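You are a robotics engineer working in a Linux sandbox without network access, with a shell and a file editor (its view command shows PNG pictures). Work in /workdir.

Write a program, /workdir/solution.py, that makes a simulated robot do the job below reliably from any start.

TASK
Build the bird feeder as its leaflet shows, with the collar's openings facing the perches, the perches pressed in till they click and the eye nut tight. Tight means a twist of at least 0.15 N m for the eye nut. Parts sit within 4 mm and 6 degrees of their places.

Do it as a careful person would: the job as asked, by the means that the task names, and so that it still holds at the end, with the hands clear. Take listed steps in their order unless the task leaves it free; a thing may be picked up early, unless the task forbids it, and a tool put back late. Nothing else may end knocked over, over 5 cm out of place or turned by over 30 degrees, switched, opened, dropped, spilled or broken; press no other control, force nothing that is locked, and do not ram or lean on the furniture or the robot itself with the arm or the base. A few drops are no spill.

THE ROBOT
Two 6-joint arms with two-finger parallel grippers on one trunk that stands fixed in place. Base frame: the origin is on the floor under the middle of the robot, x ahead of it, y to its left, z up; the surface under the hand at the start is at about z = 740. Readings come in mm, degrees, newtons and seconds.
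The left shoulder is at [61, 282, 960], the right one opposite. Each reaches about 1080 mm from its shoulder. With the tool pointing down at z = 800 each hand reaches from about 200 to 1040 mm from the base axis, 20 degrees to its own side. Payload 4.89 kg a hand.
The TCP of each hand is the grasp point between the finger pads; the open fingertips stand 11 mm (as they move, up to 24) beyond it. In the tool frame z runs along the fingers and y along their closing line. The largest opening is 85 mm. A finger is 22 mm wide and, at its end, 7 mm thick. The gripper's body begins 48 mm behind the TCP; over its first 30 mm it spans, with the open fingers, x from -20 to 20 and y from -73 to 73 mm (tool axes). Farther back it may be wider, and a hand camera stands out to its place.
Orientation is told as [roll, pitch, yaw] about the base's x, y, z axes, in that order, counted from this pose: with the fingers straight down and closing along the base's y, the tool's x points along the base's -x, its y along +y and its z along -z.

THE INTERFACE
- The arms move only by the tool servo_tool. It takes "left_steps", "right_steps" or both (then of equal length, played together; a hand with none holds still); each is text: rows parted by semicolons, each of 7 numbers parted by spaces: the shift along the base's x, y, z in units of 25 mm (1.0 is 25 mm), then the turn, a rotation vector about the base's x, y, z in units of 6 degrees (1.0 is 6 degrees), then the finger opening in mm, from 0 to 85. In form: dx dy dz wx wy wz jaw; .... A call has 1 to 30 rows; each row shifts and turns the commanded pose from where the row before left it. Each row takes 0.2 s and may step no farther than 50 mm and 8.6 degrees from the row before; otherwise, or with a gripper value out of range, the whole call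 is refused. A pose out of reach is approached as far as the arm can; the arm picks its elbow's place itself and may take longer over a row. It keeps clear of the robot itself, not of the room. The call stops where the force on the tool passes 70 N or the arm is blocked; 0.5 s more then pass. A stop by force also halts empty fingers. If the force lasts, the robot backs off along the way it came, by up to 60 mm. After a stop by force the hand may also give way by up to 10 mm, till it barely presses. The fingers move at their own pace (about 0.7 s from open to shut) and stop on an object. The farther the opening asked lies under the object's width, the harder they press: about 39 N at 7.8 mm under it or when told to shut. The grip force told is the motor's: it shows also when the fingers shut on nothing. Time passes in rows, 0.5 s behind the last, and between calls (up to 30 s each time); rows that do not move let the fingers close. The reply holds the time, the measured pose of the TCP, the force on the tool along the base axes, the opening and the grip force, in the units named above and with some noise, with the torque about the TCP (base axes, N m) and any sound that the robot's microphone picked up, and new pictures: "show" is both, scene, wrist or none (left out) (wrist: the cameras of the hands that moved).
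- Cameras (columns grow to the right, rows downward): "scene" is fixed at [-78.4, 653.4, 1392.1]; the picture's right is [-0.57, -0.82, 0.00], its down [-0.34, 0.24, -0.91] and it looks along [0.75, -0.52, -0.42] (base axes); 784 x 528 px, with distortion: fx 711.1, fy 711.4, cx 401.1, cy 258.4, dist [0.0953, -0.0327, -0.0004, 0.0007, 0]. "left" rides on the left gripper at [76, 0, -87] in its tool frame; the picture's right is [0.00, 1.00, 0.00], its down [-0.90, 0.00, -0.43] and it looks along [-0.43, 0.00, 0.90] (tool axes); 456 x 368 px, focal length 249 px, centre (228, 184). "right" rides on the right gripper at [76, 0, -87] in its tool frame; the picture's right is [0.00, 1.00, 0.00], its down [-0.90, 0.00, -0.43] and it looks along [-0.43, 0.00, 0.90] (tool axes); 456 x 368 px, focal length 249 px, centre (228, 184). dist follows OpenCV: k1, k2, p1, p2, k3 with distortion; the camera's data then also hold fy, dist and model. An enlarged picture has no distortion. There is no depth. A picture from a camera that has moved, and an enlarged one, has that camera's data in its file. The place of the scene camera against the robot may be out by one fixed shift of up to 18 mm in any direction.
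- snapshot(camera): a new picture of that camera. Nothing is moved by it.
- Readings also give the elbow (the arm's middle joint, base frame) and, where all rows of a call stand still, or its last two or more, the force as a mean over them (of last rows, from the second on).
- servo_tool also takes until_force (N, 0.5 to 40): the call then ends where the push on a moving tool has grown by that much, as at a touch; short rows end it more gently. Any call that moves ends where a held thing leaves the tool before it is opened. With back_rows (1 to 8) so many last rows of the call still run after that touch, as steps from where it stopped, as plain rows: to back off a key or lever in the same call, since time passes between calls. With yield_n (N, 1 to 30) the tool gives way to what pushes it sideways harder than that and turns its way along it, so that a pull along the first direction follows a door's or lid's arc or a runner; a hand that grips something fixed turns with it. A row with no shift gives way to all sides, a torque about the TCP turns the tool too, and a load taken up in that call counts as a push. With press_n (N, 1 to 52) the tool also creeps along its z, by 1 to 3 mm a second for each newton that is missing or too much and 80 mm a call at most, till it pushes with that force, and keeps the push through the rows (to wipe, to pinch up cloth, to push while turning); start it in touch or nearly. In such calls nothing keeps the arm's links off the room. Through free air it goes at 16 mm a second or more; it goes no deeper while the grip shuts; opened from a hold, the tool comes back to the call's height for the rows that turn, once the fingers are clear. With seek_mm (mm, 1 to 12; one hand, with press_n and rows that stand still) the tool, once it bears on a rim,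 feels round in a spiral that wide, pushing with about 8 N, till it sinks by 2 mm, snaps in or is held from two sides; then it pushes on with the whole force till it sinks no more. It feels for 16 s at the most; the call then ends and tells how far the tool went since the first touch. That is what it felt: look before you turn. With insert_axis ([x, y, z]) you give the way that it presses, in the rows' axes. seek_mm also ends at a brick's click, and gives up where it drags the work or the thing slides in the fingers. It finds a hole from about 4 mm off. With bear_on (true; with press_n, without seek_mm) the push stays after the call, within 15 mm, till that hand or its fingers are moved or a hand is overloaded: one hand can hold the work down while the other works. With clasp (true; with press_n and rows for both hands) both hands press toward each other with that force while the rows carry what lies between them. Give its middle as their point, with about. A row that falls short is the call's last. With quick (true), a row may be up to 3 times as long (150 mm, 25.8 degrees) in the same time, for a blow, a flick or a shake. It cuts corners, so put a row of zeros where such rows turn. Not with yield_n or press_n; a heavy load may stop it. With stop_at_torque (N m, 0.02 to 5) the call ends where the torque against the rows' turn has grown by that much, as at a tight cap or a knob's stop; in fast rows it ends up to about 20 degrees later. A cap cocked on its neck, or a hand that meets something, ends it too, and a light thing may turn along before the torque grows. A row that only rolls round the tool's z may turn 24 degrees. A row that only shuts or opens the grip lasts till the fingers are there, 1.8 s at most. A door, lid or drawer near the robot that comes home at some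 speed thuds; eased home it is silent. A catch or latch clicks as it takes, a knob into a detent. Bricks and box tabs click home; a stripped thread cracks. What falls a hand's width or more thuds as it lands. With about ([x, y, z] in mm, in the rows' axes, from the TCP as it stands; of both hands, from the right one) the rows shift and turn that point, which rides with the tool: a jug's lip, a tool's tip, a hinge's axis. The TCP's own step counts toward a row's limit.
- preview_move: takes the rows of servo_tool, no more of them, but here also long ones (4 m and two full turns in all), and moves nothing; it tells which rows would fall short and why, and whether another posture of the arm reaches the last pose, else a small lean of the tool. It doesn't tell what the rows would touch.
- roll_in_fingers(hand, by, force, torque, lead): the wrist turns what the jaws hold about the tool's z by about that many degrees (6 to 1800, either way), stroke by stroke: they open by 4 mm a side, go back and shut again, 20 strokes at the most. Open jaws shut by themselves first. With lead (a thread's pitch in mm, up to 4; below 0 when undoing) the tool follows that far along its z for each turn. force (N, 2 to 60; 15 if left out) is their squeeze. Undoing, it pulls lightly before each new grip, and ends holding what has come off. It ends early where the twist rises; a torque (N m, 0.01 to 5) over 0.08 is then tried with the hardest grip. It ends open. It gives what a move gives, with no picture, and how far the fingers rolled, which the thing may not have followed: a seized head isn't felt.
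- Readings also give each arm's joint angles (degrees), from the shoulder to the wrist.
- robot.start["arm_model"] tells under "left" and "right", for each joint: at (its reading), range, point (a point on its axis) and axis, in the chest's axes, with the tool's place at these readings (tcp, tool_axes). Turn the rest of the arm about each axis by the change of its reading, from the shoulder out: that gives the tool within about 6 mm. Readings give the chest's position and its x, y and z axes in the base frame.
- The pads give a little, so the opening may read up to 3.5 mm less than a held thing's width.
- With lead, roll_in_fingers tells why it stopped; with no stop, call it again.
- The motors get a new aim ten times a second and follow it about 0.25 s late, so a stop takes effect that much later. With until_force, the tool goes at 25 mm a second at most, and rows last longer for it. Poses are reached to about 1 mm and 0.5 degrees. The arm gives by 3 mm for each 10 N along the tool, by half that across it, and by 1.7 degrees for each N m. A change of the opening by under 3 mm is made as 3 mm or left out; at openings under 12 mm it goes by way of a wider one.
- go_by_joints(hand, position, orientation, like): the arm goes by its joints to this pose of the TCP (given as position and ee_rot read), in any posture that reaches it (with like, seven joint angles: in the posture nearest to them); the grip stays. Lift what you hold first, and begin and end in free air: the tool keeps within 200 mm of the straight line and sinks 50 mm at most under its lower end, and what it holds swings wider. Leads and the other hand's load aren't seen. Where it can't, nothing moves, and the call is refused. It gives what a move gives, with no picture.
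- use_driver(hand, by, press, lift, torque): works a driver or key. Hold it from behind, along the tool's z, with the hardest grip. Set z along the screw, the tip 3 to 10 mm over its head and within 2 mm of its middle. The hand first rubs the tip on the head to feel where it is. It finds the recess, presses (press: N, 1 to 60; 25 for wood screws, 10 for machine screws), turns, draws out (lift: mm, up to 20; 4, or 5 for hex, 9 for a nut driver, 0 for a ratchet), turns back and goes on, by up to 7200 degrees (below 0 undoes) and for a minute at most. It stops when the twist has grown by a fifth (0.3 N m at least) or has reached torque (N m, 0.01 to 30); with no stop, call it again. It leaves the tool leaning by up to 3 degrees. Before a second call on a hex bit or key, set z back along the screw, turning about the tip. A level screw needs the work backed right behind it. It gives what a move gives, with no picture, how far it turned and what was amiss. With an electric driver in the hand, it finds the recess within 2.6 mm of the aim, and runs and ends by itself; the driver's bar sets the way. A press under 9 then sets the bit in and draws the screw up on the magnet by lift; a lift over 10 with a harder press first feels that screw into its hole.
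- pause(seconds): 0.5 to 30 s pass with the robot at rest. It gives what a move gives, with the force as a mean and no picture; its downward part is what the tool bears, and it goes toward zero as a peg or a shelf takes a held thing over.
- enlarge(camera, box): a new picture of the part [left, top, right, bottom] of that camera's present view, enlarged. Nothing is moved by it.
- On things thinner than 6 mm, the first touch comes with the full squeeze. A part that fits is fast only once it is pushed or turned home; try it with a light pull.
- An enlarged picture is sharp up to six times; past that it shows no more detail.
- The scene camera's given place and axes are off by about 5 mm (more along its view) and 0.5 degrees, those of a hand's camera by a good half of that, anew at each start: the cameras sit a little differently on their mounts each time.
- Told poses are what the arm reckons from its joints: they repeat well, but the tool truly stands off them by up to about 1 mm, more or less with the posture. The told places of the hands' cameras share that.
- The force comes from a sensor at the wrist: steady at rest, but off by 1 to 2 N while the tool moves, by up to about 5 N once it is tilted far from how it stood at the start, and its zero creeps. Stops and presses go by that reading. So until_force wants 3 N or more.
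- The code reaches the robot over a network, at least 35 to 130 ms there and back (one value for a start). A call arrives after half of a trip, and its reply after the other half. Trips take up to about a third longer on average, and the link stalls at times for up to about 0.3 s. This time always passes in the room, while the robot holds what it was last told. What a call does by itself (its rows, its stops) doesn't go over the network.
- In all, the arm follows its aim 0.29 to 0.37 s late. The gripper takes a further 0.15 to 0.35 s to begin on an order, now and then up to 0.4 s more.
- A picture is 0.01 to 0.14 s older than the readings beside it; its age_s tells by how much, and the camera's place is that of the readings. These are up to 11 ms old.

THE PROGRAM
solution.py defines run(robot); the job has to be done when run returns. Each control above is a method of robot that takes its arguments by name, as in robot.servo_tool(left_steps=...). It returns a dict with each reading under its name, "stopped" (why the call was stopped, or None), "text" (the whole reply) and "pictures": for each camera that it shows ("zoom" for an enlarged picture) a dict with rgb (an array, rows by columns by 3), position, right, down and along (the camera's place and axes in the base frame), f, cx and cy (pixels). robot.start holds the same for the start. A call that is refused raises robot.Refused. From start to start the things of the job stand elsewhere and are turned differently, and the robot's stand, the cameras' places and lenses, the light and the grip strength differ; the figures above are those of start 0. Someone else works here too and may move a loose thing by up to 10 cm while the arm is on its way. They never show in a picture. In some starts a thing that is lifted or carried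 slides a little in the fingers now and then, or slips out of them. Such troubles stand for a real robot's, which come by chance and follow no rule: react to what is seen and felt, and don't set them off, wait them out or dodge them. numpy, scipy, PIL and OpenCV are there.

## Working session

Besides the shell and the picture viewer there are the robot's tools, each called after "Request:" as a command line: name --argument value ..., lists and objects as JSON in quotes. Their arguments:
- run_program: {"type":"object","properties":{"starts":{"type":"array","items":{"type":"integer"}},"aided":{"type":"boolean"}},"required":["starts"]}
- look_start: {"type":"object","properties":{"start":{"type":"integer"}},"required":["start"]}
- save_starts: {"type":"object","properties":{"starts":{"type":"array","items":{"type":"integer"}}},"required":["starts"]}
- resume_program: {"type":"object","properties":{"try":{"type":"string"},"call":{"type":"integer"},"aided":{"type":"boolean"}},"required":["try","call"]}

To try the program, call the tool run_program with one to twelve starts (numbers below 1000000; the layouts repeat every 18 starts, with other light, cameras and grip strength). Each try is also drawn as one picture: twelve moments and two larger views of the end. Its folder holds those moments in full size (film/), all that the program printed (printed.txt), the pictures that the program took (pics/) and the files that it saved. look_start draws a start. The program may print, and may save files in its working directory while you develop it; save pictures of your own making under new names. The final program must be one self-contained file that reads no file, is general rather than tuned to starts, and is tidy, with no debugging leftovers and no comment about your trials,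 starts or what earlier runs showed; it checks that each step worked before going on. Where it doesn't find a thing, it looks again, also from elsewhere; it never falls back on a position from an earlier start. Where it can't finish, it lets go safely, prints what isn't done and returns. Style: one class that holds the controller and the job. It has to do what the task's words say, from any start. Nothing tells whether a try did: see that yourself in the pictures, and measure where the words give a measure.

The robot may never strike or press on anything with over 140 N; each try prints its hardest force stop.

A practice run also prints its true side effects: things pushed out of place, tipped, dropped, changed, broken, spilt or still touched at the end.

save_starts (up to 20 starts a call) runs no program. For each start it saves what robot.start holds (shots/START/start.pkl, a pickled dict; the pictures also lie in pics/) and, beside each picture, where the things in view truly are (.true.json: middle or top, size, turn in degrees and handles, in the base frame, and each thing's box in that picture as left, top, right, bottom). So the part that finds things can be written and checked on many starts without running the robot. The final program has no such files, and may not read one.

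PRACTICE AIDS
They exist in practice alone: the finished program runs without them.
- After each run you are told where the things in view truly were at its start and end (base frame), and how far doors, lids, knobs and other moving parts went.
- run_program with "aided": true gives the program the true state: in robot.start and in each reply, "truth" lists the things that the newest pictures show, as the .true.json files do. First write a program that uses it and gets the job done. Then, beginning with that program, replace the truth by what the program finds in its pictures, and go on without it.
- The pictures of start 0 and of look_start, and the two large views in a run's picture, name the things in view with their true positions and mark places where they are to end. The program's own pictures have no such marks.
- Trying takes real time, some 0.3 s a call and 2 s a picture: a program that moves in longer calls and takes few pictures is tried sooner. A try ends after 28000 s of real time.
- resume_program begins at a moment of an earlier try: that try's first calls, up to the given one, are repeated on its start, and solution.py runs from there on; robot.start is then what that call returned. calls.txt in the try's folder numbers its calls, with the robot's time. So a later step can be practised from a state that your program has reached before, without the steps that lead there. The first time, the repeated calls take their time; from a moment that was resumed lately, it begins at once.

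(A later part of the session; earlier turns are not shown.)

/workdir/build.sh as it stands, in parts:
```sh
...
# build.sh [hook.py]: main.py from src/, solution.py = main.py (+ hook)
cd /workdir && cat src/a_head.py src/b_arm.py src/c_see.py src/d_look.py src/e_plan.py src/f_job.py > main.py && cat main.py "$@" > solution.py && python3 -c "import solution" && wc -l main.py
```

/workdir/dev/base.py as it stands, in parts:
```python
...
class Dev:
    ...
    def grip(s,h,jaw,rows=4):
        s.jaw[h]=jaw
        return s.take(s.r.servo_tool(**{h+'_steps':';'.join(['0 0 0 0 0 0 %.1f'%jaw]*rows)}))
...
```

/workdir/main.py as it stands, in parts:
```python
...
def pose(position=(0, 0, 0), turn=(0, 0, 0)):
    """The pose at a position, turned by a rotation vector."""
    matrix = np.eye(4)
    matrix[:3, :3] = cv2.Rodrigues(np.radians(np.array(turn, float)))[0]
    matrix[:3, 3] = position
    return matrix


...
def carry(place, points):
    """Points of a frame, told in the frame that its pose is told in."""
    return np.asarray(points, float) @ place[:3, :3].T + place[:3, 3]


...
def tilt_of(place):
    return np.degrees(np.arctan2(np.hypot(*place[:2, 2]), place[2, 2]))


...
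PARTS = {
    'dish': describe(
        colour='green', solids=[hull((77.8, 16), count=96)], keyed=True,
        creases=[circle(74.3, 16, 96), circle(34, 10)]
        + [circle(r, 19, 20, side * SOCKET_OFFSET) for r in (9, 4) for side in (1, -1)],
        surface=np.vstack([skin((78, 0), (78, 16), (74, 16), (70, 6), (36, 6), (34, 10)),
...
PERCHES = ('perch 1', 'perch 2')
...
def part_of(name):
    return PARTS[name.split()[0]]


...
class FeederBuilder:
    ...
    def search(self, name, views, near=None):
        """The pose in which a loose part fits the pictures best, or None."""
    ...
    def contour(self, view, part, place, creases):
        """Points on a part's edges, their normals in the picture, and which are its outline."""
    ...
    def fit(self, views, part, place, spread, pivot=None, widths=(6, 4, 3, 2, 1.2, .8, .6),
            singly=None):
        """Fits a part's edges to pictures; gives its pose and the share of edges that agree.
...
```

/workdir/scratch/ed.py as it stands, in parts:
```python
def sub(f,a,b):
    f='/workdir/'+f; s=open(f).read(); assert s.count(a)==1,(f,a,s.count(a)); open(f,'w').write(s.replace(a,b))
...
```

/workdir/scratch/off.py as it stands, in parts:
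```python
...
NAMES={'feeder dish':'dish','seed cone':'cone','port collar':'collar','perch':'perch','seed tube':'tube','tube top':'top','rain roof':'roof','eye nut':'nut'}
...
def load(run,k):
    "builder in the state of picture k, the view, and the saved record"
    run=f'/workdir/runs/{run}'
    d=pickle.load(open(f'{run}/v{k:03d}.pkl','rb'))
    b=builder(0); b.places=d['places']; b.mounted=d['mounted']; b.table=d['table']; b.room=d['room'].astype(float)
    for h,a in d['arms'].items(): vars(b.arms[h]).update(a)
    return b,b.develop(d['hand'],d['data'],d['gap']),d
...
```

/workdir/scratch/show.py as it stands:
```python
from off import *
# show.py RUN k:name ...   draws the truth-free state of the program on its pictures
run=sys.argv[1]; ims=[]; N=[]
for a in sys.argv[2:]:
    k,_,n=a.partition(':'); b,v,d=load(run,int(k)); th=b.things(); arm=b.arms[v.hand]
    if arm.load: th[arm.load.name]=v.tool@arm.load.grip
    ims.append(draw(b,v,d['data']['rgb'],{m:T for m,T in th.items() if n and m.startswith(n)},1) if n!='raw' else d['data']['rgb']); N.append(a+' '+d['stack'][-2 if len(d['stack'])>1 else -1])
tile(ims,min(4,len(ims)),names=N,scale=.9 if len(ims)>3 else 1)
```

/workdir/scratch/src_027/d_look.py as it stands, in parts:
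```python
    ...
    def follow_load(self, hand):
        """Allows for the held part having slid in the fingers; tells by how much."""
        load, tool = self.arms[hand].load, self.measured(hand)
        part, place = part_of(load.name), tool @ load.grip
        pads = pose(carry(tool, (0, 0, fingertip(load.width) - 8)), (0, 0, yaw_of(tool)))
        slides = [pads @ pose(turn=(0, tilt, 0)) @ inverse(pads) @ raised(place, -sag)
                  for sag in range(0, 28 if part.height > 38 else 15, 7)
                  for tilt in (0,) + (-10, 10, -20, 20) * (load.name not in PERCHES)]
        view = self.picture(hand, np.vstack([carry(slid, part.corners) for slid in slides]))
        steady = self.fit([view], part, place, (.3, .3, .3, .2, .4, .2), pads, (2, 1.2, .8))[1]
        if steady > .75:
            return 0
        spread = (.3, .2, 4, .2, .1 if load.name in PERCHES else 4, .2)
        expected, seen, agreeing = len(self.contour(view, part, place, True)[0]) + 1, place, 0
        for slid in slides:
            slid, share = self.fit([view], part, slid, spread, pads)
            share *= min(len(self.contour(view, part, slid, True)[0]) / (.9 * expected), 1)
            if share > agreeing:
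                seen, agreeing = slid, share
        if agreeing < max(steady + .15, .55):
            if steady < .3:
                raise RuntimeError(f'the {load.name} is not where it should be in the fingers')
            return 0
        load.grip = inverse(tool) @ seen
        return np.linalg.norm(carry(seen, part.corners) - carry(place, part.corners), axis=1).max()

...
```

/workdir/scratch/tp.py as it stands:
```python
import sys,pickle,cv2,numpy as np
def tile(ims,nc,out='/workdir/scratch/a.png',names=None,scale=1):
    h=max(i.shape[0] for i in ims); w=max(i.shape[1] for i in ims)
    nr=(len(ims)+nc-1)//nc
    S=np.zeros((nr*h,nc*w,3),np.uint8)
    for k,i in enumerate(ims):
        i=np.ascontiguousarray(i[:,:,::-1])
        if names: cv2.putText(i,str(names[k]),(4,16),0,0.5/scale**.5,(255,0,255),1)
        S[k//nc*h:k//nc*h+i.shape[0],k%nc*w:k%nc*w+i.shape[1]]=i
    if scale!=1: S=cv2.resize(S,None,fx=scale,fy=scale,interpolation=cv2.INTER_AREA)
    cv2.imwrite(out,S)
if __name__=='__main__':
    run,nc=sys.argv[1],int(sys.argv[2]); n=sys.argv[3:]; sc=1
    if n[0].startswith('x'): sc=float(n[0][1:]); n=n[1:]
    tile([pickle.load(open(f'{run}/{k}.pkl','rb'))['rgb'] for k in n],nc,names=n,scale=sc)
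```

```bash
cd /workdir/scratch; python3 show.py 027_start125 40:perch 41:perch 56:perch 57:perch; cd ..; grep -h -E "GRIP .*ERR" runs/02[2-7]*/printed.txt | sed -E 's/.*GRIP \[([0-9.]+).* gap [0-9.]+ ([a-z]+) at.*ERR \[ *([^]]*)\].*truetilt (.*)/\2 \1 \3 \4/' | awk '$5<-3 && $5>-30 && $3*$3+$4*$4<400' | head -40
```

```text
nut 0.95 0.7  2.5 -3.3 1
perch 0.99 0.7  1.4 -3.4 1
perch 0.84 -1.2  1.3 -3.4 1
perch 0.41 3.5  0.7 -6.2 5
perch 0.56 -1.6  1.4 -3.1 3
top 0.99 0.3 -0.2 -3.1 0
perch 0.35 3.6 -0.2 -8.1 3
```

View /workdir/scratch/a.png

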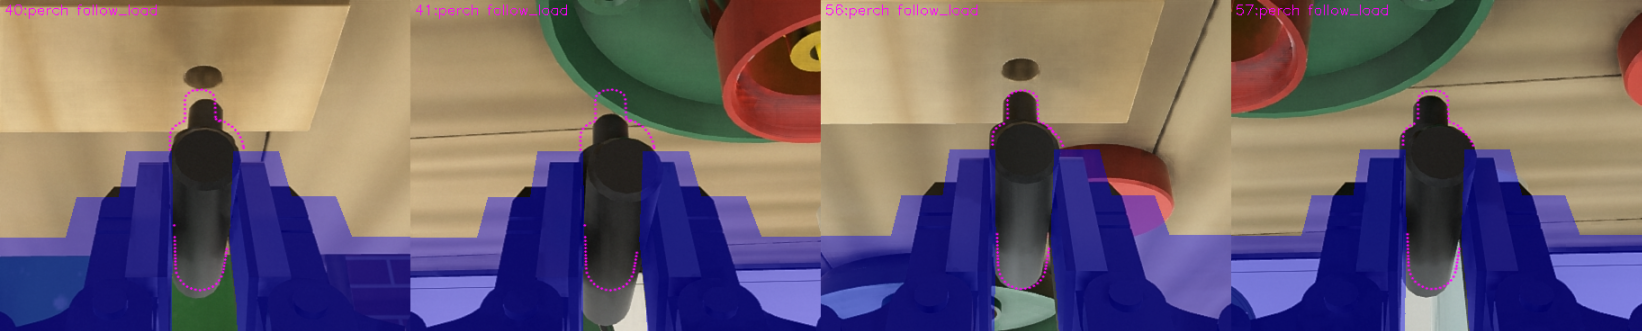

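```bash
cd /workdir/scratch; cat t_load.py; cat off.py; cat ed.py
```

```text
from off import *
import os
for run in sorted(glob.glob('/workdir/runs/0*'+sys.argv[1]+'*')):
    r=os.path.basename(run); out=[]
    for f in sorted(glob.glob(run+'/v*.pkl')):
        d=pickle.load(open(f,'rb'))
        if 'follow_load' not in d['stack']: continue
        k=int(f[-7:-4]); b,v,d=load(r,k); L=b.arms[v.hand].load; g=L.grip.copy()
        b.picture=lambda *a:v; b.measured=lambda h:v.tool
        A=[]; f0=b.fit
        def fit(*a,**k):
            o=f0(*a,**k); A.append(o[1]); return o
        b.fit=fit
        try: s=b.follow_load(v.hand)
        except RuntimeError: s=99
        P=v.tool@L.grip
        if s or A[0]<.7: out.append('%s:%.2f'%(L.name[:3],A[0])+('/%.2f'%max(A[1:]) if A[1:] else '')+(' SLID v%d %.1f dz %.1f tilt %.1f'%(k,s,(P-v.tool@g)[2,3],np.linalg.norm(turn_of(L.grip@inverse(g)))) if s else ''))
    print(r,*out,flush=True)
import sys,json,glob,pickle,time
sys.path.insert(0,'/workdir'); sys.path.insert(0,'/workdir/scratch')
from main import *
from tp import tile
np.set_printoptions(precision=2,suppress=True,linewidth=200)
NAMES={'feeder dish':'dish','seed cone':'cone','port collar':'collar','perch':'perch','seed tube':'tube','tube top':'top','rain roof':'roof','eye nut':'nut'}
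def start(s): return pickle.load(open(f'/workdir/shots/{s}/start.pkl','rb'))
def builder(s): return FeederBuilder(SimpleNamespace(start=start(s)))
def truth(s):
    T={}
    for f in glob.glob(f'/workdir/shots/{s}/pics/*.true.json'):
        d=json.load(open(f)); L=d if isinstance(d,list) else d.get('things',d)
        for t in L:
            if t['name'] in NAMES: T[(NAMES[t['name']],t['centre'][0],t['centre'][1])]=t
    return T
def places(b,s):
    P={};k=0
    for (n,x,y),t in truth(s).items():
        part=PARTS[n]; m=np.array([x,y,0.])
        if n=='perch': k+=1; P['perch %d'%k]=b.resting(part,part.rests[0],t['yaw'],m)
        elif n=='nut': P[n]=b.resting(part,part.rests[0],t['yaw']-90,m)
        else: P[n]=b.resting(part,part.rests[0],t['yaw'] if part.keyed else 0,m)
    return P
def draw(b,view,rgb,things,s=1,creases=True):
    im=cv2.resize(rgb,None,fx=s,fy=s,interpolation=cv2.INTER_CUBIC)
    op=cv2.resize(view.open,None,fx=s,fy=s)>.5; im[~op]=im[~op]*.6+np.array([0,0,100])
    for n,T in things.items():
        X=b.contour(view,part_of(n),T,creases)[0]
        for u in b.project(view,X): cv2.circle(im,tuple(np.round(((u+.5)*s-.5)*8).astype(int)),6,(255,0,255),-1,cv2.LINE_AA,3)
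    return im
_B={}
def load(run,k):
    "builder in the state of picture k, the view, and the saved record"
    run=f'/workdir/runs/{run}'
    d=pickle.load(open(f'{run}/v{k:03d}.pkl','rb'))
    b=builder(0); b.places=d['places']; b.mounted=d['mounted']; b.table=d['table']; b.room=d['room'].astype(float)
    for h,a in d['arms'].items(): vars(b.arms[h]).update(a)
    return b,b.develop(d['hand'],d['data'],d['gap']),d
def paint(v):
    C={'green':(0,170,0),'red':(255,0,0),'yellow':(255,255,0),'black':(0,0,0),'pale':(200,220,255),'wood':(130,100,70)}
    im=sum(v.colours[k][...,None]*np.array(c) for k,c in C.items())
    return np.clip(im*(0.4+0.6*v.open[...,None]),0,255).astype(np.uint8)
def sub(f,a,b):
    f='/workdir/'+f; s=open(f).read(); assert s.count(a)==1,(f,a,s.count(a)); open(f,'w').write(s.replace(a,b))
def method(f,name,text):
    "replace a whole method"
    import re
    f='/workdir/'+f; s=open(f).read()
    m=re.search(r'(    @staticmethod\n)?    def %s\(.*?(?=\n    def |\n    @staticmethod|\n    # ----|\n\ndef |\Z)'%name,s,re.S); assert m,name
    open(f,'w').write(s[:m.start()]+(text.strip('\n')+'\n' if text.strip() else '')+s[m.end()+(0 if text.strip() else 1):]+('\n' if m.end()==len(s) else ''))
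```

```bash
cd /workdir; cat src/c_see.py
```

```text
    # ---- The cameras

    @staticmethod
    def told_camera(picture):
        camera = pose(picture['position'])
        camera[:3, :3] = np.c_[picture['right'], picture['down'], picture['along']]
        return camera

    def camera(self, view):
        return view.told @ self.arms[view.hand].correction

    def project(self, view, points):
        """Where points show in a picture, as (column, row) from its first pixel's middle."""
        camera = self.camera(view)
        local = (points - camera[:3, 3]) @ camera[:3, :3]
        return view.centre - .5 + view.focal * local[..., :2] / np.maximum(local[..., 2:], 5)

    def point_at(self, view, pixel, height):
        """The point at a height that a pixel shows."""
        camera = self.camera(view)
        ray = camera[:3, :3] @ np.r_[(pixel + .5 - view.centre) / view.focal, 1]
        return camera[:3, 3] + ray * (height - camera[2, 3]) / min(ray[2], -.05)

    def scale(self, view, point):
        """Pixels to the mm at a point."""
        camera = self.camera(view)
        return view.focal / max((point - camera[:3, 3]) @ camera[:3, 2], 5)

    @staticmethod
    def sample(image, pixels, outside=0):
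        pixels = np.asarray(pixels, np.float32)
        flat = pixels.reshape(-1, pixels.shape[-2], 2)
        values = cv2.remap(image, flat, None, cv2.INTER_LINEAR, borderValue=(outside,) * 3)
        return values.reshape(pixels.shape[:-1] + image.shape[2:])

    @staticmethod
    def fill(mask, pixels, value=1):
        corners = np.round(np.clip(pixels, -5000, 5000) * 16).astype(np.int32)
        cv2.fillConvexPoly(mask, cv2.convexHull(corners), value, shift=4)

    def picture(self, hand, around=None):
        """A picture of a hand's camera, enlarged to the given points if there are any."""
        arm = self.arms[hand]
        if around is None:
            data = self.use('snapshot', camera=hand)['pictures'][hand]
        else:
            focal, centre, (rows, columns, _) = arm.lens
            pixels = self.project(SimpleNamespace(hand=hand, focal=focal, centre=centre,
                                                  told=self.measured(hand) @ arm.mount), around)
            size = np.array([columns, rows])
            half = size / 2 * np.clip(((np.ptp(pixels, axis=0) * 1.2 + 14) / size).max(), .17, 1)
            middle = np.clip((pixels.min(0) + pixels.max(0)) / 2, half, size - half)
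            box = [int(round(edge)) for edge in np.r_[middle - half, middle + half]]
            data = self.use('enlarge', camera=hand, box=box)['pictures']['zoom']
        return self.develop(hand, data, self.gap(hand))

    def develop(self, hand, data, gap):
        """A picture with its camera, the colours in it and what the fingers leave open."""
        arm, told = self.arms[hand], self.told_camera(data)
        view = SimpleNamespace(hand=hand, told=told, tool=told @ inverse(arm.mount),
                               focal=data['f'], centre=np.array([data['cx'], data['cy']]),
                               open=np.ones(data['rgb'].shape[:2], np.float32))
        for box, side in itertools.product(hand_boxes(gap)[:4], (1, -1)):
            corners = np.array(list(itertools.product(*(box + [[-.7], [.7]]).T))) * (1, side, 1)
            self.fill(view.open, self.project(view, carry(view.tool, corners)), 0)
        rgb = cv2.GaussianBlur(data['rgb'].astype(np.float32), (0, 0), .8)
        red, green, blue = np.log(rgb + 12).transpose(2, 0, 1)
        view.tones = np.dstack([red - green, green - blue, (red + green + blue) / 3])
        warm, gold, light = view.tones.transpose(2, 0, 1)
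        wood = (np.abs(warm - .14) < .14) & (np.abs(gold - .28) < .15) & (light > 4.4)
        if wood.mean() > .1:
            arm.wood = np.median(view.tones[wood], axis=0)
        warm, gold, light = (view.tones - arm.wood.astype(np.float32)).transpose(2, 0, 1)

        def over(value, limit, softness):
            return np.clip(.5 + (value - limit) / softness, 0, 1)

        greenish, dark = over(-warm, .27, .12), over(-light, .45, .3)
        grey = over(-.85 * gold - .5 * warm, .1, .08) * (1 - greenish) * over(-warm, -.1, .1)
        reddish = over(warm, .3, .2) * over(-gold, -.35, .2)
        yellowish = over(gold, .22, .2) * (1 - greenish) * over(-warm, -.55, .2)
        sooty = over(-light, .9, .3) * (1 - np.maximum.reduce([greenish, reddish, yellowish]))
        view.colours = {'green': greenish, 'red': reddish, 'yellow': yellowish,
                        'black': np.maximum(grey * dark, sooty), 'pale': grey * (1 - dark)}
        view.colours['wood'] = np.maximum(1 - sum(view.colours.values()), 0)
        return view

    def silhouette(self, view, part, place, shape, corner=(0, 0)):
        """The pixels that a part covers, in a window of the picture."""
        mask = np.zeros(shape, np.uint8)
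        for solid in part.solids:
            self.fill(mask, self.project(view, carry(place, solid)) - corner)
        if len(part.bore):
            through = np.ones(shape, np.uint8)
            for rim in part.bore:
                opening = np.zeros(shape, np.uint8)
                self.fill(opening, self.project(view, carry(place, rim)) - corner)
                through &= opening
            mask[through > 0] = 0
        return mask

    def hide(self, view, things):
        """Marks what these parts cover as not to be used."""
        for name, place in things.items():
            mask = self.silhouette(view, part_of(name), place, view.open.shape)
            view.open[cv2.dilate(mask, np.ones((9, 9))) > 0] = 0

    def showing(self, view, part, place):
        """The share of a part that lies in the open part of a picture."""
        return self.sample(view.open, self.project(view, carry(place, part.corners))).mean()

    # ---- Finding the parts

    def resting(self, part, rest, yaw, middle):
        """The pose of a part that rests on the table with its middle over a point."""
        place = pose(turn=(0, 0, yaw)) @ pose(turn=(0, rest[0], 0))
        place[:2, 3] = middle[:2] - carry(place, part.middle)[:2]
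        corners = part.surface if rest[0] == 0 else part.corners
        place[2, 3] = self.table + rest[2] - carry(place, corners)[:, 2].min()
        return place

    def settled(self, name, place):
        """The resting pose on the table that is nearest to a pose."""
        part = part_of(name)
        rest = nearest_rest(part.rests, place)
        return self.resting(part, rest, heading_of(place, rest), carry(place, part.middle))

    def match(self, view, part, place, slack):
        """Slides a part to where it fits a picture best; gives the fit (up to 1) and the pose."""
        middle = carry(place, part.middle)
        scale = self.scale(view, middle)
        band, play = int(max(4 * scale, 2)), int(slack * scale) + 1
        pixels = self.project(view, carry(place, part.corners))
        corner = np.floor(pixels.min(0)) - band - 1
        columns, rows = (pixels.max(0) - corner).astype(int) + band + 3
        if max(columns, rows) > 700:
            return -1, place
        mask = self.silhouette(view, part, place, (rows, columns), corner)
        disc = cv2.getStructuringElement(cv2.MORPH_ELLIPSE, (2 * band + 1,) * 2)
        outer = (cv2.dilate(mask, disc) - mask).astype(np.float32)
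        inner = mask - .7 * cv2.erode(mask, disc).astype(np.float32)
        window = np.float32([[1, 0, play - corner[0]], [0, 1, play - corner[1]]])
        colour, pale, known = (
            cv2.warpAffine(layer, window, (columns + 2 * play, rows + 2 * play))
            for layer in (view.colours[part.colour], view.colours['pale'], view.open))
        scores = (cv2.matchTemplate(colour * known, inner / max(inner.sum(), 1), cv2.TM_CCORR)
                  + cv2.matchTemplate((1 - np.maximum(colour, pale / 2)) * known,
                                      outer / max(outer.sum(), 1), cv2.TM_CCORR) - 1)
        _, score, _, best = cv2.minMaxLoc(scores)
        pixel = self.project(view, middle) + best - play
        return score, pose(self.point_at(view, pixel, middle[2]) - middle) @ place

    def candidates(self, view, part):
        """Resting poses of a part that fit a picture, best first, each with its fit."""
        rows, columns = view.open.shape
        size = np.linalg.norm(np.ptp(part.corners, axis=0)) / 4
        spread = size * self.scale(view, self.point_at(
            view, np.array([columns / 2, rows / 3]), self.table)) / 2
        colour = view.colours[part.colour] * view.open
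        blobs = (cv2.GaussianBlur(colour, (0, 0), spread)
                 - cv2.GaussianBlur(colour, (0, 0), 2.5 * spread))
        peaks = np.argwhere((blobs > .1) & (blobs >= cv2.dilate(blobs, np.ones((9, 9)))))
        peaks = [peak[::-1] for peak in sorted(peaks, key=lambda peak: -blobs[tuple(peak)])
                 if self.on_table(self.point_at(view, peak[::-1], self.table + part.middle[2]))]
        found = []
        for peak, rest in itertools.product(peaks[:10], part.rests):
            height = carry(self.resting(part, rest, 0, np.zeros(3)), part.middle)[2]
            middle, best, yaws = self.point_at(view, peak, height), 0, range(0, rest[1] + 1, 30)
            for slack, step in ((size, 10), (6, 4), (3, 0)):
                (score, place), best = max(
                    ((self.match(view, part, self.resting(part, rest, yaw, middle), slack), yaw)
                     for yaw in yaws), key=lambda option: option[0][0])
                middle = carry(place, part.middle)
                yaws = (best - step, best, best + step) if rest[1] else (0,)
                if score < .1:
                    break
            found.append((score - .06 * (rest is not part.rests[0]), place))
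        return sorted(found, key=lambda option: -option[0])

    def on_table(self, point):
        """Whether a point lies where a part of the job can be."""
        if not self.room.any():
            return True
        cell = np.round((point[:2] - self.cells[0, 0]) / 10).astype(int)
        (top, left), (bottom, right) = np.maximum([cell - 2, cell + 3], 0)
        return self.room[top:bottom, left:right].any()

    def search(self, name, views, near=None):
        """The pose in which a loose part fits the pictures best, or None."""
        part, best, least = part_of(name), None, .3
        others = [(part_of(other), place) for other, place in self.things().items()
                  if other != name and part_of(other).colour == part.colour]
        for view in views:
            for score, place in self.candidates(view, part)[:5]:
                middle = carry(place, part.middle)
                pixel, close = self.project(view, middle), max(22, .8 * part.radius)
                if score < least or any(
                        np.linalg.norm(self.project(view, carry(there, other.middle)) - pixel)
                        < close * self.scale(view, middle)
                        and self.match(view, other, there, 6)[0] > score - .1 - .2 * (other is part)
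                        for other, there in others):
                    continue
                scores = [self.match(other, part, place, 10)[0] for other in views
                          if other is not view and self.showing(other, part, place) > .99]
                score = (score + sum(scores)) / (1.15 + len(scores))
                if near is not None:
                    score -= max(np.linalg.norm(middle - near) - 120, 0) / 1500
                if score > least:
                    best, least = place, score
        return best

    def contour(self, view, part, place, creases):
        """Points on a part's edges, their normals in the picture, and which are its outline."""
        loops = []
        for solid in part.solids:
            points = carry(place, solid)
            corners = cv2.convexHull(self.project(view, points).astype(np.float32),
                                     returnPoints=False)[:, 0]
            loops.append((points[corners], True))
        eye = carry(inverse(place), self.camera(view)[:3, 3])
        loops += [(carry(place, crease), False) for crease in part.creases
                  if creases and eye[2] > crease[0, 2] + 10]
        covered = self.silhouette(view, part, place, view.open.shape).astype(np.float32)
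        found = []
        for points, outline in loops:
            points = np.vstack([points, points[:1]])
            pixels = self.project(view, points)
            sides = np.diff(pixels, axis=0)
            run = np.r_[0, np.cumsum(np.linalg.norm(sides, axis=1) + 1e-6)]
            index = np.interp(np.arange(.1, run[-1], 5), run, np.arange(len(run)))
            whole, share = index.astype(int), (index % 1)[:, None]
            normals = sides[whole, ::-1] * (1, -1) / np.diff(run)[whole, None]
            at = pixels[whole] + share * sides[whole]
            normals *= np.sign(((at - pixels.mean(0)) * normals).sum(1))[:, None]
            keep = self.sample(view.open, at) > .99
            if outline:
                keep &= self.sample(covered, at + 2.5 * normals) < .3
            points = points[whole] * (1 - share) + points[whole + 1] * share
            found.append(np.c_[points, normals, np.full(len(at), outline)][keep])
        found = np.vstack(found)
        return found[:, :3], found[:, 3:5], found[:, 5] > 0

    def edges(self, view, colour, pixels, normals, outline, width):
        """How far along its normal each point finds its edge, and how clear that edge is."""
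        steps = np.arange(-np.ceil(width) - 2.5, np.ceil(width) + 2.6, .5)
        lines = pixels[:, None] + steps[:, None] * normals[:, None]
        tones, own = self.sample(view.tones, lines), self.sample(view.colours[colour], lines)
        strength = np.linalg.norm(tones[:, 5:-3] - tones[:, 3:-5], axis=2)
        strength *= self.sample(view.open, lines[:, 4:-4]) > .99
        leaving = np.maximum(own[:, :-8] - own[:, 8:], 0)
        steps = steps[4:-4]
        liking = np.where(outline[:, None], .15 + leaving, 1) * np.exp(-(steps / width) ** 2)
        best = np.argmax((np.sqrt(strength) * liking)[:, 1:-1], axis=1) + 1
        rows = np.arange(len(best))
        for _ in range(2):
            around = np.clip(best[:, None] + (0, -1, 1), 1, len(steps) - 2)
            best = around[rows, strength[rows[:, None], around].argmax(1)]
        before, peak, after = (strength[rows, best + k] for k in (-1, 0, 1))
        between = (after - before) / np.maximum(4 * peak - 2 * before - 2 * after, 1e-6)
        clear = np.clip(peak / (.03 if colour == 'pale' else .05) - .3, 0, 1)
        return steps[best] + .5 * np.clip(between, -1, 1), clear

    def fit(self, views, part, place, spread, pivot=None, widths=(6, 4, 3, 2, 1.2, .8, .6),
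            singly=None):
        """Fits a part's edges to pictures; gives its pose and the share of edges that agree.

        spread tells how far the pose may be off, along and about the pivot's axes. Where singly
        gives the part's pose before the camera in each picture, the camera's seat on its hand
        is fitted as well.
        """
        arm, middle = self.arms[views[0].hand], carry(place, part.middle)
        pivot = pose(middle) if pivot is None else pivot
        start = inverse(pivot) @ place
        stiffness = 1 / np.square(np.r_[spread, (3, 3, 3, .5, .5, .5) if singly else [1e-6] * 6])
        change, agreeing = np.zeros(12), 0
        for width in widths:
            if singly:
                arm.correction = pose(change[6:9], change[9:])
            normal, pull, votes = np.diag(stiffness), -stiffness * change, [0]
            for index, view in enumerate(views):
                scale, camera = self.scale(view, middle), self.camera(view)
                guess = camera @ singly[index] if singly else place
                points, normals, outline = self.contour(view, part, guess, width <= 2)
                if len(points) < 5:
                    continue
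                pixels, reach = self.project(view, points), max(width * scale, 1.5)
                misses, clear = self.edges(view, part.colour, pixels, normals, outline, reach)
                weights = clear / (1 + (2.5 * misses / reach) ** 2)
                weights *= min(60 / len(points), 1) / (.25 + (.15 * scale) ** 2)
                points = carry(place @ inverse(guess), points)
                misses += ((pixels - self.project(view, points)) * normals).sum(1)
                local = carry(inverse(camera), points)
                slope = np.c_[normals, -(normals * local[:, :2]).sum(1) / local[:, 2]]
                slope *= view.focal / local[:, 2:]
                sway = slope @ camera[:3, :3].T @ pivot[:3, :3]
                lever = carry(inverse(pivot), points) - change[:3]
                jacobian = np.c_[sway, np.radians(np.cross(lever, sway)),
                                 -slope, -np.radians(np.cross(local, slope))]
                normal += jacobian.T @ (jacobian * weights[:, None])
                pull += jacobian.T @ (misses * weights)
                votes.extend(clear * (np.abs(misses) < .6 + .35 * scale))
            change += np.linalg.solve(normal, pull)
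            place, agreeing = pivot @ pose(change[:3], change[3:6]) @ start, np.mean(votes)
        return place, agreeing

    def triangulate(self, views, part, place, slack):
        """Shifts a part to where it fits several pictures; gives the fit (up to 1) and the pose."""
        middle, scores, crossings, eyes = carry(place, part.middle), [], [], []
        for view in views:
            score, shifted = self.match(view, part, place, slack)
            eyes.append(self.camera(view)[:3, 3] - middle)
            ray = carry(shifted, part.middle) - middle - eyes[-1]
            crossings.append(np.eye(3) - np.outer(ray, ray) / (ray @ ray))
            scores.append(score)
        rows = np.vstack(crossings)
        wanted = np.concatenate([crossing @ eye for crossing, eye in zip(crossings, eyes)])
        shift = np.linalg.lstsq(rows, wanted, rcond=None)[0]
        place = pose(shift) @ place
        sunk = max(self.table - 3 - carry(place, part.corners)[:, 2].min(), 0)
        return np.mean(scores) - (np.linalg.norm(rows @ shift - wanted) + sunk) / 80, place

    def fit_anyhow(self, views, part, guess):
        """Fits a part that is turned in any way, somewhere near where it is guessed to be."""
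        def best(options, count):
            return [place for _, place in sorted(options, key=lambda option: -option[0])[:count]]

        point, rolls = carry(guess, part.middle), range(-60, 91, 30) if part.flat else (0,)
        options = [
            self.triangulate(views, part, pose(point, (0, 0, yaw)) @ pose(turn=(0, tilt, 0))
                             @ pose(turn=(0, 0, roll)) @ pose(-part.middle), 22)
            for tilt in (0, 25, 50, 70, 90, 110, 135, 160, 180) for roll in rolls
            for yaw in np.linspace(0, 360, int(12 * sine(tilt)) + 1, endpoint=False)]
        turns = [np.zeros(3), *np.eye(3)[:2 + part.flat], *-np.eye(3)[:2 + part.flat]]
        for step, count in ((12, 16), (9, 10), (5, 6)):
            options = [max((self.triangulate(views, part, turned(part, place, step * turn), 6)
                            for turn in turns), key=lambda option: option[0])
                       for place in best(options, count)]
        places = best(options, 4) + [guess]
        places += [turned(part, place) for place in places if part.rims]
        return max((self.fit(views, part, place, (3, 3, 3, 4, 4, 4)) for place in places),
                   key=lambda option: option[1] + self.rims_show(views, part, option[0]))

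    def rims_show(self, views, part, place):
        """How well the rims that tell a part's ends apart show where they should."""
        evidence = 0
        for view, rim in itertools.product(views, part.rims):
            eye = carry(inverse(place), self.camera(view)[:3, 3]) - rim.mean(0)
            facing = eye[2] * np.sign(rim[0, 2] - part.middle[2]) / np.linalg.norm(eye)
            if facing > .2:
                pixels = self.project(view, carry(place, rim))
                normals = (np.roll(pixels, -1, 0) - np.roll(pixels, 1, 0))[:, ::-1] * (1, -1)
                normals /= np.linalg.norm(normals, axis=1)[:, None]
                misses, clear = self.edges(view, part.colour, pixels, normals,
                                           np.zeros(len(rim), bool), 2)
                agree = clear * (np.abs(misses) < 1.5) - .2
                evidence += facing * np.mean(agree * self.sample(view.open, pixels))
        return evidence

    def socket_yaw(self, view, place):
        """The dish's pose, turned so that its x runs through the socket holes if they show."""
        yaws = np.arange(-90, 90)
        spots = np.vstack([circle(r, 19, 8, side * SOCKET_OFFSET)
                           for r in (6.8, 1.5) for side in (1, -1)])
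        pixels = self.project(view, np.array([carry(place @ pose(turn=(0, 0, yaw)), spots)
                                              for yaw in yaws]))
        light, known = self.sample(view.tones, pixels)[..., 2], self.sample(view.open, pixels)
        contrast = ((light[:, :16] - light[:, 16:]) * known[:, :16] * known[:, 16:]).sum(1)
        return place @ pose(turn=(0, 0, yaws[np.argmax(contrast)] * (contrast.max() > 7)))

    def arch_yaw(self, views, place):
        """The collar's pose, turned so that its x runs through the arches."""
        wall = np.vstack([circle(28.9, height, 240) for height in (4.5, 6, 7.5)])
        yaws = np.arange(-90, 90, .5)
        sideways = np.array([-sine(yaws), cosine(yaws), 0 * yaws])
        evidence = 0
        for view in views:
            eye = carry(inverse(place), self.camera(view)[:3, 3])
            rays = eye - wall
            facing = (rays * wall)[:, :2].sum(1) / 28.9 > .15 * np.linalg.norm(rays, axis=1)
            ground = wall - rays * (wall[:, 2:] / rays[:, 2:])
            pixels = self.project(view, carry(place, wall))
            hole = (.5 - self.sample(view.colours['red'], pixels)) * self.sample(view.open, pixels)
            opening = np.maximum(np.abs(wall @ sideways), np.abs(ground @ sideways)) < 12
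            evidence += (hole * facing) @ opening
        if evidence.max() < 5:
            raise RuntimeError('the arches of the collar are not to be seen')
        best = np.convolve(np.r_[evidence[-3:], evidence, evidence[:3]], np.ones(7), 'valid')
        return place @ pose(turn=(0, 0, yaws[np.argmax(best)]))
```

```bash
cd /workdir/scratch; cat > t_load2.py <<'EOF'
from off import *
import os
for run in sorted(sum((glob.glob('/workdir/runs/'+a+'*') for a in sys.argv[1:]),[])):
    r=os.path.basename(run)
    for l in open(run+'/printed.txt'):
        if ' GRIP [' not in l or float(l.split('[')[1].split(',')[0].split(']')[0])>.75: continue
        k=int(l.split()[0][1:]); b,v,d=load(r,k); L=b.arms[v.hand].load; g=L.grip.copy(); kind=L.name.split()[0]; part=PARTS[kind]
        T=[t for t in d['truth'] if NAMES.get(t['name'])==kind]
        if not T: continue
        b.picture=lambda *a:v; b.measured=lambda h:v.tool
        def err(P):
            m=carry(P,(0,0,{'perch':18,'nut':20.7}.get(kind,part.middle[2]))); t=min(T,key=lambda t:np.linalg.norm(m-t['centre']))
            return '%4.1f/%3.0f'%(np.linalg.norm(m-t['centre']),abs(tilt_of(P)-t['tilt']))
        try: s=b.follow_load(v.hand)
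        except RuntimeError: s=99
        print(r,k,kind,'tilt%d'%tilt_of(v.tool@g),err(v.tool@g),'->',err(v.tool@L.grip),'%.0f'%s,flush=True)
EOF
timeout 280 python3 t_load2.py 022 023 024 026 027 > o1.txt
python3 - <<'EOF'
from ed import *
sub('src/d_look.py',"""                  for tilt in (0,) + (-10, 10, -20, 20) * (load.name not in PERCHES)]
""","""                  for tilt in (0,) + (-10, 10, -20, 20) * (load.name not in PERCHES)]
        slides += [pose(-depth * tool[:3, 2]) @ place for depth in (4, 8) if load.name in PERCHES]
""")
sub('src/d_look.py',"            if share > agreeing:\n                seen,","            if share > agreeing + .04:\n                seen,")
EOF
cd ..; ./build.sh; cd scratch; timeout 280 python3 t_load2.py 022 023 024 026 027 > o2.txt; wc -l o1.txt o2.txt; diff <(cat o1.txt) <(cat o2.txt) | grep '^[<>]' | sort -k2,3 -s
```

```text
1863 main.py
  198 o1.txt
  198 o2.txt
  396 total
< 022_start100 85 nut tilt0  2.8/  0 ->  5.3/  0 3
> 022_start100 85 nut tilt0  2.8/  0 ->  5.2/  0 3
< 022_start106 83 tube tilt89  2.1/  0 -> 19.5/ 24 42
> 022_start106 83 tube tilt89  2.1/  0 ->  1.8/  2 3
< 022_start108 66 tube tilt0  8.2/  0 ->  0.8/  0 9
> 022_start108 66 tube tilt0  8.2/  0 ->  0.9/  0 9
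< 023_start56 36 cone tilt111  6.5/  2 ->  8.2/ 21 14
> 023_start56 36 cone tilt111  6.5/  2 ->  7.9/ 21 14
< 023_start57 45 cone tilt112  9.3/  0 -> 10.3/ 14 7
> 023_start57 45 cone tilt112  9.3/  0 -> 10.1/ 14 7
< 023_start57 54 cone tilt111  9.1/  0 ->  9.9/ 19 13
> 023_start57 54 cone tilt111  9.1/  0 ->  9.8/ 18 13
< 023_start57 61 cone tilt111  9.6/  0 -> 11.5/ 17 9
> 023_start57 61 cone tilt111  9.6/  0 -> 10.9/ 16 8
< 023_start58 68 cone tilt112  8.3/  0 -> 10.2/ 16 9
> 023_start58 68 cone tilt112  8.3/  0 ->  9.6/ 15 8
< 023_start60 36 cone tilt111  5.8/  1 ->  6.5/ 18 12
> 023_start60 36 cone tilt111  5.8/  1 ->  6.2/ 17 11
< 023_start63 405 nut tilt0  1.7/  0 ->  7.3/  5 8
> 023_start63 405 nut tilt0  1.7/  0 ->  3.2/  2 3
< 023_start63 423 nut tilt0  1.9/  0 ->  8.4/  6 9
> 023_start63 423 nut tilt0  1.9/  0 ->  7.8/  6 8
< 023_start63 429 nut tilt0  1.4/  0 ->  6.7/  5 7
> 023_start63 429 nut tilt0  1.4/  0 ->  3.3/  2 3
< 024_start66 432 nut tilt108  2.1/  1 ->  1.9/  2 3
> 024_start66 432 nut tilt108  2.1/  1 ->  2.0/  2 3
< 024_start71 160 perch tilt163  1.4/  2 ->  5.3/  2 7
> 024_start71 160 perch tilt163  1.4/  2 ->  3.9/  2 5
< 024_start71 22 cone tilt0  3.7/  1 ->  1.8/  0 2
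> 024_start71 22 cone tilt0  3.7/  1 ->  1.9/  1 2
< 024_start72 173 perch tilt90  2.5/  4 ->  1.7/  4 2
> 024_start72 173 perch tilt90  2.5/  4 ->  1.8/  4 2
< 024_start73 32 cone tilt0  1.4/  0 ->  2.1/  0 3
> 024_start73 32 cone tilt0  1.4/  0 ->  2.2/  0 3
< 024_start77 251 nut tilt108  3.1/  0 ->  4.3/  2 5
> 024_start77 251 nut tilt108  3.1/  0 ->  3.0/  1 4
< 024_start77 276 nut tilt109  3.4/  1 ->  4.8/  2 5
> 024_start77 276 nut tilt109  3.4/  1 ->  4.7/  3 5
< 026_start118 73 collar tilt0  4.5/  0 ->  1.7/  1 6
> 026_start118 73 collar tilt0  4.5/  0 ->  1.8/  1 6
< 026_start121 57 perch tilt0  4.3/  3 ->  4.3/  3 0
> 026_start121 57 perch tilt0  4.3/  3 ->  1.1/  3 5
< 027_start120 72 tube tilt0  1.6/  0 ->  1.7/  0 2
> 027_start120 72 tube tilt0  1.6/  0 ->  1.8/  0 2
< 027_start122 27 cone tilt0  2.6/  1 ->  0.9/  0 2
> 027_start122 27 cone tilt0  2.6/  1 ->  1.0/  1 2
< 027_start124 27 cone tilt0  2.7/  1 ->  1.6/  1 2
> 027_start124 27 cone tilt0  2.7/  1 ->  1.5/  0 2
< 027_start125 138 roof tilt0  4.5/  1 ->  2.0/  1 6
> 027_start125 138 roof tilt0  4.5/  1 ->  2.0/  0 6
< 027_start125 23 cone tilt0  2.7/  1 ->  0.9/  1 2
> 027_start125 23 cone tilt0  2.7/  1 ->  0.9/  0 2
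< 027_start125 41 perch tilt0  9.4/  3 ->  9.4/  3 0
> 027_start125 41 perch tilt0  9.4/  3 ->  0.7/  2 10
```

```bash
cd /workdir/scratch; python3 - <<'EOF'
import re
good=bad=0
for l in open('o2.txt'):
    m=re.search(r'([\d.]+)/ *(\d+) -> *([\d.]+)/ *(\d+) (\d+)',l); a,ta,b,tb,s=map(float,m.groups())
    if b>a+1.5 or tb>ta+4 or s==99 or (b>4 and 'cone tilt11' not in l): print(l,end='')
    good+=b<a-1.5
print(good)
EOF
```

```text
022_start100 85 nut tilt0  2.8/  0 ->  5.2/  0 3
023_start56 36 cone tilt111  6.5/  2 ->  7.9/ 21 14
023_start57 36 cone tilt112  9.8/  0 -> 12.0/ 18 9
023_start57 45 cone tilt112  9.3/  0 -> 10.1/ 14 7
023_start57 54 cone tilt111  9.1/  0 ->  9.8/ 18 13
023_start57 61 cone tilt111  9.6/  0 -> 10.9/ 16 8
023_start57 70 cone tilt112  9.4/  2 -> 10.7/ 21 14
023_start57 77 cone tilt112  9.3/  0 -> 10.4/ 15 8
023_start58 45 cone tilt111  8.8/  1 -> 10.8/ 22 15
023_start58 52 cone tilt112  9.5/  3 -> 11.3/ 16 10
023_start58 61 cone tilt111  8.8/  2 ->  9.9/ 15 9
023_start58 68 cone tilt112  8.3/  0 ->  9.6/ 15 8
023_start58 77 cone tilt112  9.5/  0 -> 11.3/ 17 8
023_start58 86 cone tilt112  9.7/  3 -> 11.8/ 15 10
023_start59 67 cone tilt111  8.4/  0 ->  8.4/  0 99
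023_start59 74 cone tilt111  9.7/  0 ->  9.7/  0 99
023_start59 81 cone tilt111  9.6/  0 ->  9.6/  0 99
023_start59 95 cone tilt112  8.8/  1 ->  8.8/  1 99
023_start59 102 cone tilt112  8.3/  0 -> 10.4/  9 9
023_start60 36 cone tilt111  5.8/  1 ->  6.2/ 17 11
023_start62 118 perch tilt160 21.2/160 -> 21.2/160 0
023_start63 50 cone tilt112  8.1/  1 ->  8.9/ 14 6
023_start63 67 cone tilt112  9.5/  1 ->  9.9/ 13 6
023_start63 81 cone tilt111  8.1/  0 -> 10.3/ 21 14
023_start63 88 cone tilt111  8.3/  1 ->  9.0/ 19 12
023_start63 417 nut tilt0  1.4/  0 ->  6.9/  6 8
023_start63 423 nut tilt0  1.9/  0 ->  7.8/  6 8
023_start63 429 nut tilt0  1.4/  0 ->  3.3/  2 3
024_start71 160 perch tilt163  1.4/  2 ->  3.9/  2 5
024_start74 69 collar tilt176 1635.4/ 89 -> 1635.4/ 89 0
024_start74 89 collar tilt174 1626.7/ 87 -> 1628.9/ 54 25
024_start74 108 collar tilt176 1513.1/ 89 -> 1513.2/ 90 4
024_start77 276 nut tilt109  3.4/  1 ->  4.7/  3 5
026_start113 44 perch tilt0  6.6/  5 ->  6.6/  5 0
027_start124 126 nut tilt108  4.2/  1 ->  4.4/  2 5
027_start126 128 nut tilt109  1.9/  0 ->  8.0/ 20 14
15
```

```bash
cd /workdir/scratch; python3 - <<'EOF'
from ed import *
sub('src/d_look.py',"""        expected, seen, agreeing = len(self.contour(view, part, place, True)[0]) + 1, place, 0
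""","""        expected = len(self.contour(view, part, place, True)[0]) + 1
        seen, agreeing = self.fit([view], part, place, (.7, .3, .7, .2, .4, .2), pads)
""")
EOF
cd ..; ./build.sh; cd scratch; timeout 500 python3 t_load2.py 022 023 024 026 027 > o3.txt; paste -d' ' o2.txt <(sed 's/.*->/=>/' o3.txt) | python3 -c "
import sys,re
for l in sys.stdin:
    m=re.findall(r'([\d.]+)/ *(\d+)',l); a,b,c=[float(x[0]) for x in m]
    if abs(b-c)>.7 and 'cone tilt11' not in l: print(l,end='')
"
```

```text
1864 main.py
022_start100 85 nut tilt0  2.8/  0 ->  5.2/  0 3 =>  4.4/  0 3
022_start106 83 tube tilt89  2.1/  0 ->  1.8/  2 3 => 19.5/ 24 42
022_start107 50 perch tilt0  2.8/  6 ->  2.8/  6 0 =>  1.3/  5 2
023_start61 284 tube tilt90  2.1/  0 ->  3.1/  4 7 =>  1.2/  2 4
023_start63 417 nut tilt0  1.4/  0 ->  6.9/  6 8 =>  3.6/  1 3
023_start63 423 nut tilt0  1.9/  0 ->  7.8/  6 8 =>  4.1/  1 3
024_start66 432 nut tilt108  2.1/  1 ->  2.0/  2 3 =>  2.9/  1 3
024_start69 252 nut tilt108  3.4/  0 ->  3.4/  0 0 =>  1.8/  1 4
024_start71 160 perch tilt163  1.4/  2 ->  3.9/  2 5 =>  5.0/  2 6
024_start72 173 perch tilt90  2.5/  4 ->  1.8/  4 2 =>  0.8/  4 3
024_start73 220 nut tilt107  3.4/  1 ->  1.3/  2 3 =>  0.6/  1 3
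024_start74 69 collar tilt176 1635.4/ 89 -> 1635.4/ 89 0 => 1637.1/ 90 3
026_start117 46 perch tilt0  2.1/  4 ->  0.3/  3 2 =>  1.4/  3 2
026_start118 73 collar tilt0  4.5/  0 ->  1.8/  1 6 =>  2.8/  0 6
026_start121 57 perch tilt0  4.3/  3 ->  1.1/  3 5 =>  2.1/  0 4
```

```bash
cd /workdir/scratch; python3 - <<'EOF'
from ed import *
sub('src/d_look.py',"""        expected = len(self.contour(view, part, place, True)[0]) + 1
        seen, agreeing = self.fit([view], part, place, (.7, .3, .7, .2, .4, .2), pads)
""","""        expected, seen, agreeing = len(self.contour(view, part, place, True)[0]) + 1, place, 0
""")
EOF
cd ..; ./build.sh; cd scratch; python3 - <<'EOF'
from off import *
for r,k in (('027_start126',128),('023_start63',423),('022_start106',83)):
    b,v,d=load(r,k); L=b.arms[v.hand].load; g=L.grip.copy(); part=part_of(L.name)
    b.picture=lambda *a:v; b.measured=lambda h:v.tool
    f0=b.fit; P=v.tool@g; print(r,'expected',len(b.contour(v,part,P,True)[0]))
    def fit(*a,**k):
        o=f0(*a,**k)
        if o[1]>.5: print('  %.2f'%o[1],len(b.contour(v,part,o[0],True)[0]),'start',(a[2]-P)[:3,3],round(tilt_of(a[2])),'end',(o[0]-P)[:3,3],round(tilt_of(o[0])))
        return o
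    b.fit=fit; b.follow_load(v.hand)
EOF
```

```text
1863 main.py
027_start126 expected 52
  0.72 52 start [0. 0. 0.] 109 end [ 0.17 -0.94 -0.19] 109
  0.58 52 start [ 0. -0.  0.] 109 end [ 1.21 -1.52 -1.04] 129
  0.60 51 start [-0.12  0.06 -1.21] 99 end [ 1.17 -1.56 -0.58] 120
  0.62 52 start [ 0.3  -0.16  1.17] 119 end [ 1.59 -1.57 -1.04] 132
  0.86 58 start [-0.04  0.02 -2.43] 89 end [ 0.66 -1.21 -1.89] 99
  0.98 52 start [ 0.78 -0.41  2.27] 129 end [ 2.19 -1.98 -1.42] 129
  0.88 53 start [ 0. -0. -7.] 109 end [-0.03 -0.73  0.09] 110
  0.62 51 start [-0.78  0.41 -5.72] 119 end [ 0.5  -1.23 -0.08] 119
  0.60 51 start [ 2.08 -1.09 -9.01] 89 end [-0.52 -0.57  0.98] 115
  0.85 54 start [-1.34  0.7  -4.31] 129 end [ 1.3  -1.44 -2.31] 100
023_start63 expected 35
  0.55 71 start [0. 0. 0.] 0 end [ 0.57  1.19 -0.68] 1
  0.85 66 start [ 0. -0.  0.] 0 end [ 1.33  1.32 -1.82] 3
  0.86 65 start [ 4.64 -0.24  0.41] 10 end [ 1.29  1.32 -1.69] 3
  0.84 66 start [-4.64  0.24  0.4 ] 10 end [ 1.31  1.32 -1.82] 2
  0.87 71 start [ 9.14 -0.47  1.63] 20 end [ 1.41  1.31 -1.86] 3
  0.76 66 start [-9.15  0.47  1.6 ] 20 end [ 1.18  1.3  -1.65] 2
  0.89 64 start [ 0. -0. -7.] 0 end [ 3.57  1.48 -5.7 ] 6
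  0.89 67 start [ 5.86 -0.3  -6.48] 10 end [ 3.56  1.47 -5.67] 6
  0.91 64 start [-5.86  0.3  -6.49] 10 end [ 3.82  1.5  -6.23] 6
  0.76 73 start [11.53 -0.6  -4.95] 20 end [ 1.51  1.35 -2.08] 3
  0.75 66 start [-11.54   0.6   -4.97] 20 end [ 4.97  1.51 -8.36] 8
  0.84 54 start [  0.  -0. -14.] 0 end [  8.81   1.79 -15.47] 13
  0.85 54 start [  7.07  -0.37 -13.37] 10 end [  8.92   1.8  -15.66] 13
  0.73 50 start [ -7.07   0.37 -13.39] 10 end [ 11.58   1.65 -20.86] 17
  0.87 66 start [ 13.92  -0.72 -11.53] 20 end [ 4.77  1.64 -7.91] 7
  0.62 45 start [  0.  -0. -21.] 0 end [ 16.33   1.44 -29.92] 20
  0.74 52 start [  8.28  -0.43 -20.27] 10 end [ 11.63   1.86 -20.92] 14
  0.86 57 start [ 16.32  -0.84 -18.11] 20 end [  9.85   1.86 -17.6 ] 12
022_start106 expected 185
  0.57 187 start [0. 0. 0.] 90 end [-0.01  0.01  0.21] 91
  0.76 186 start [0. 0. 0.] 90 end [ 0.42 -0.02  2.21] 92
  0.62 182 start [-1.07 -0.01 11.94] 100 end [-0.02 -0.13 10.62] 98
  0.57 176 start [-4.21 -0.06 23.52] 110 end [-2.64  0.15 24.84] 108
  0.75 183 start [ 0.  0. -7.] 90 end [0.06 0.13 4.56] 93
  0.75 186 start [ -2.23  -0.03 -18.84] 80 end [ 0.47 -0.01  2.12] 92
  0.77 183 start [ -6.48  -0.09 -30.12] 70 end [ -9.09  -0.05 -39.13] 66
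```

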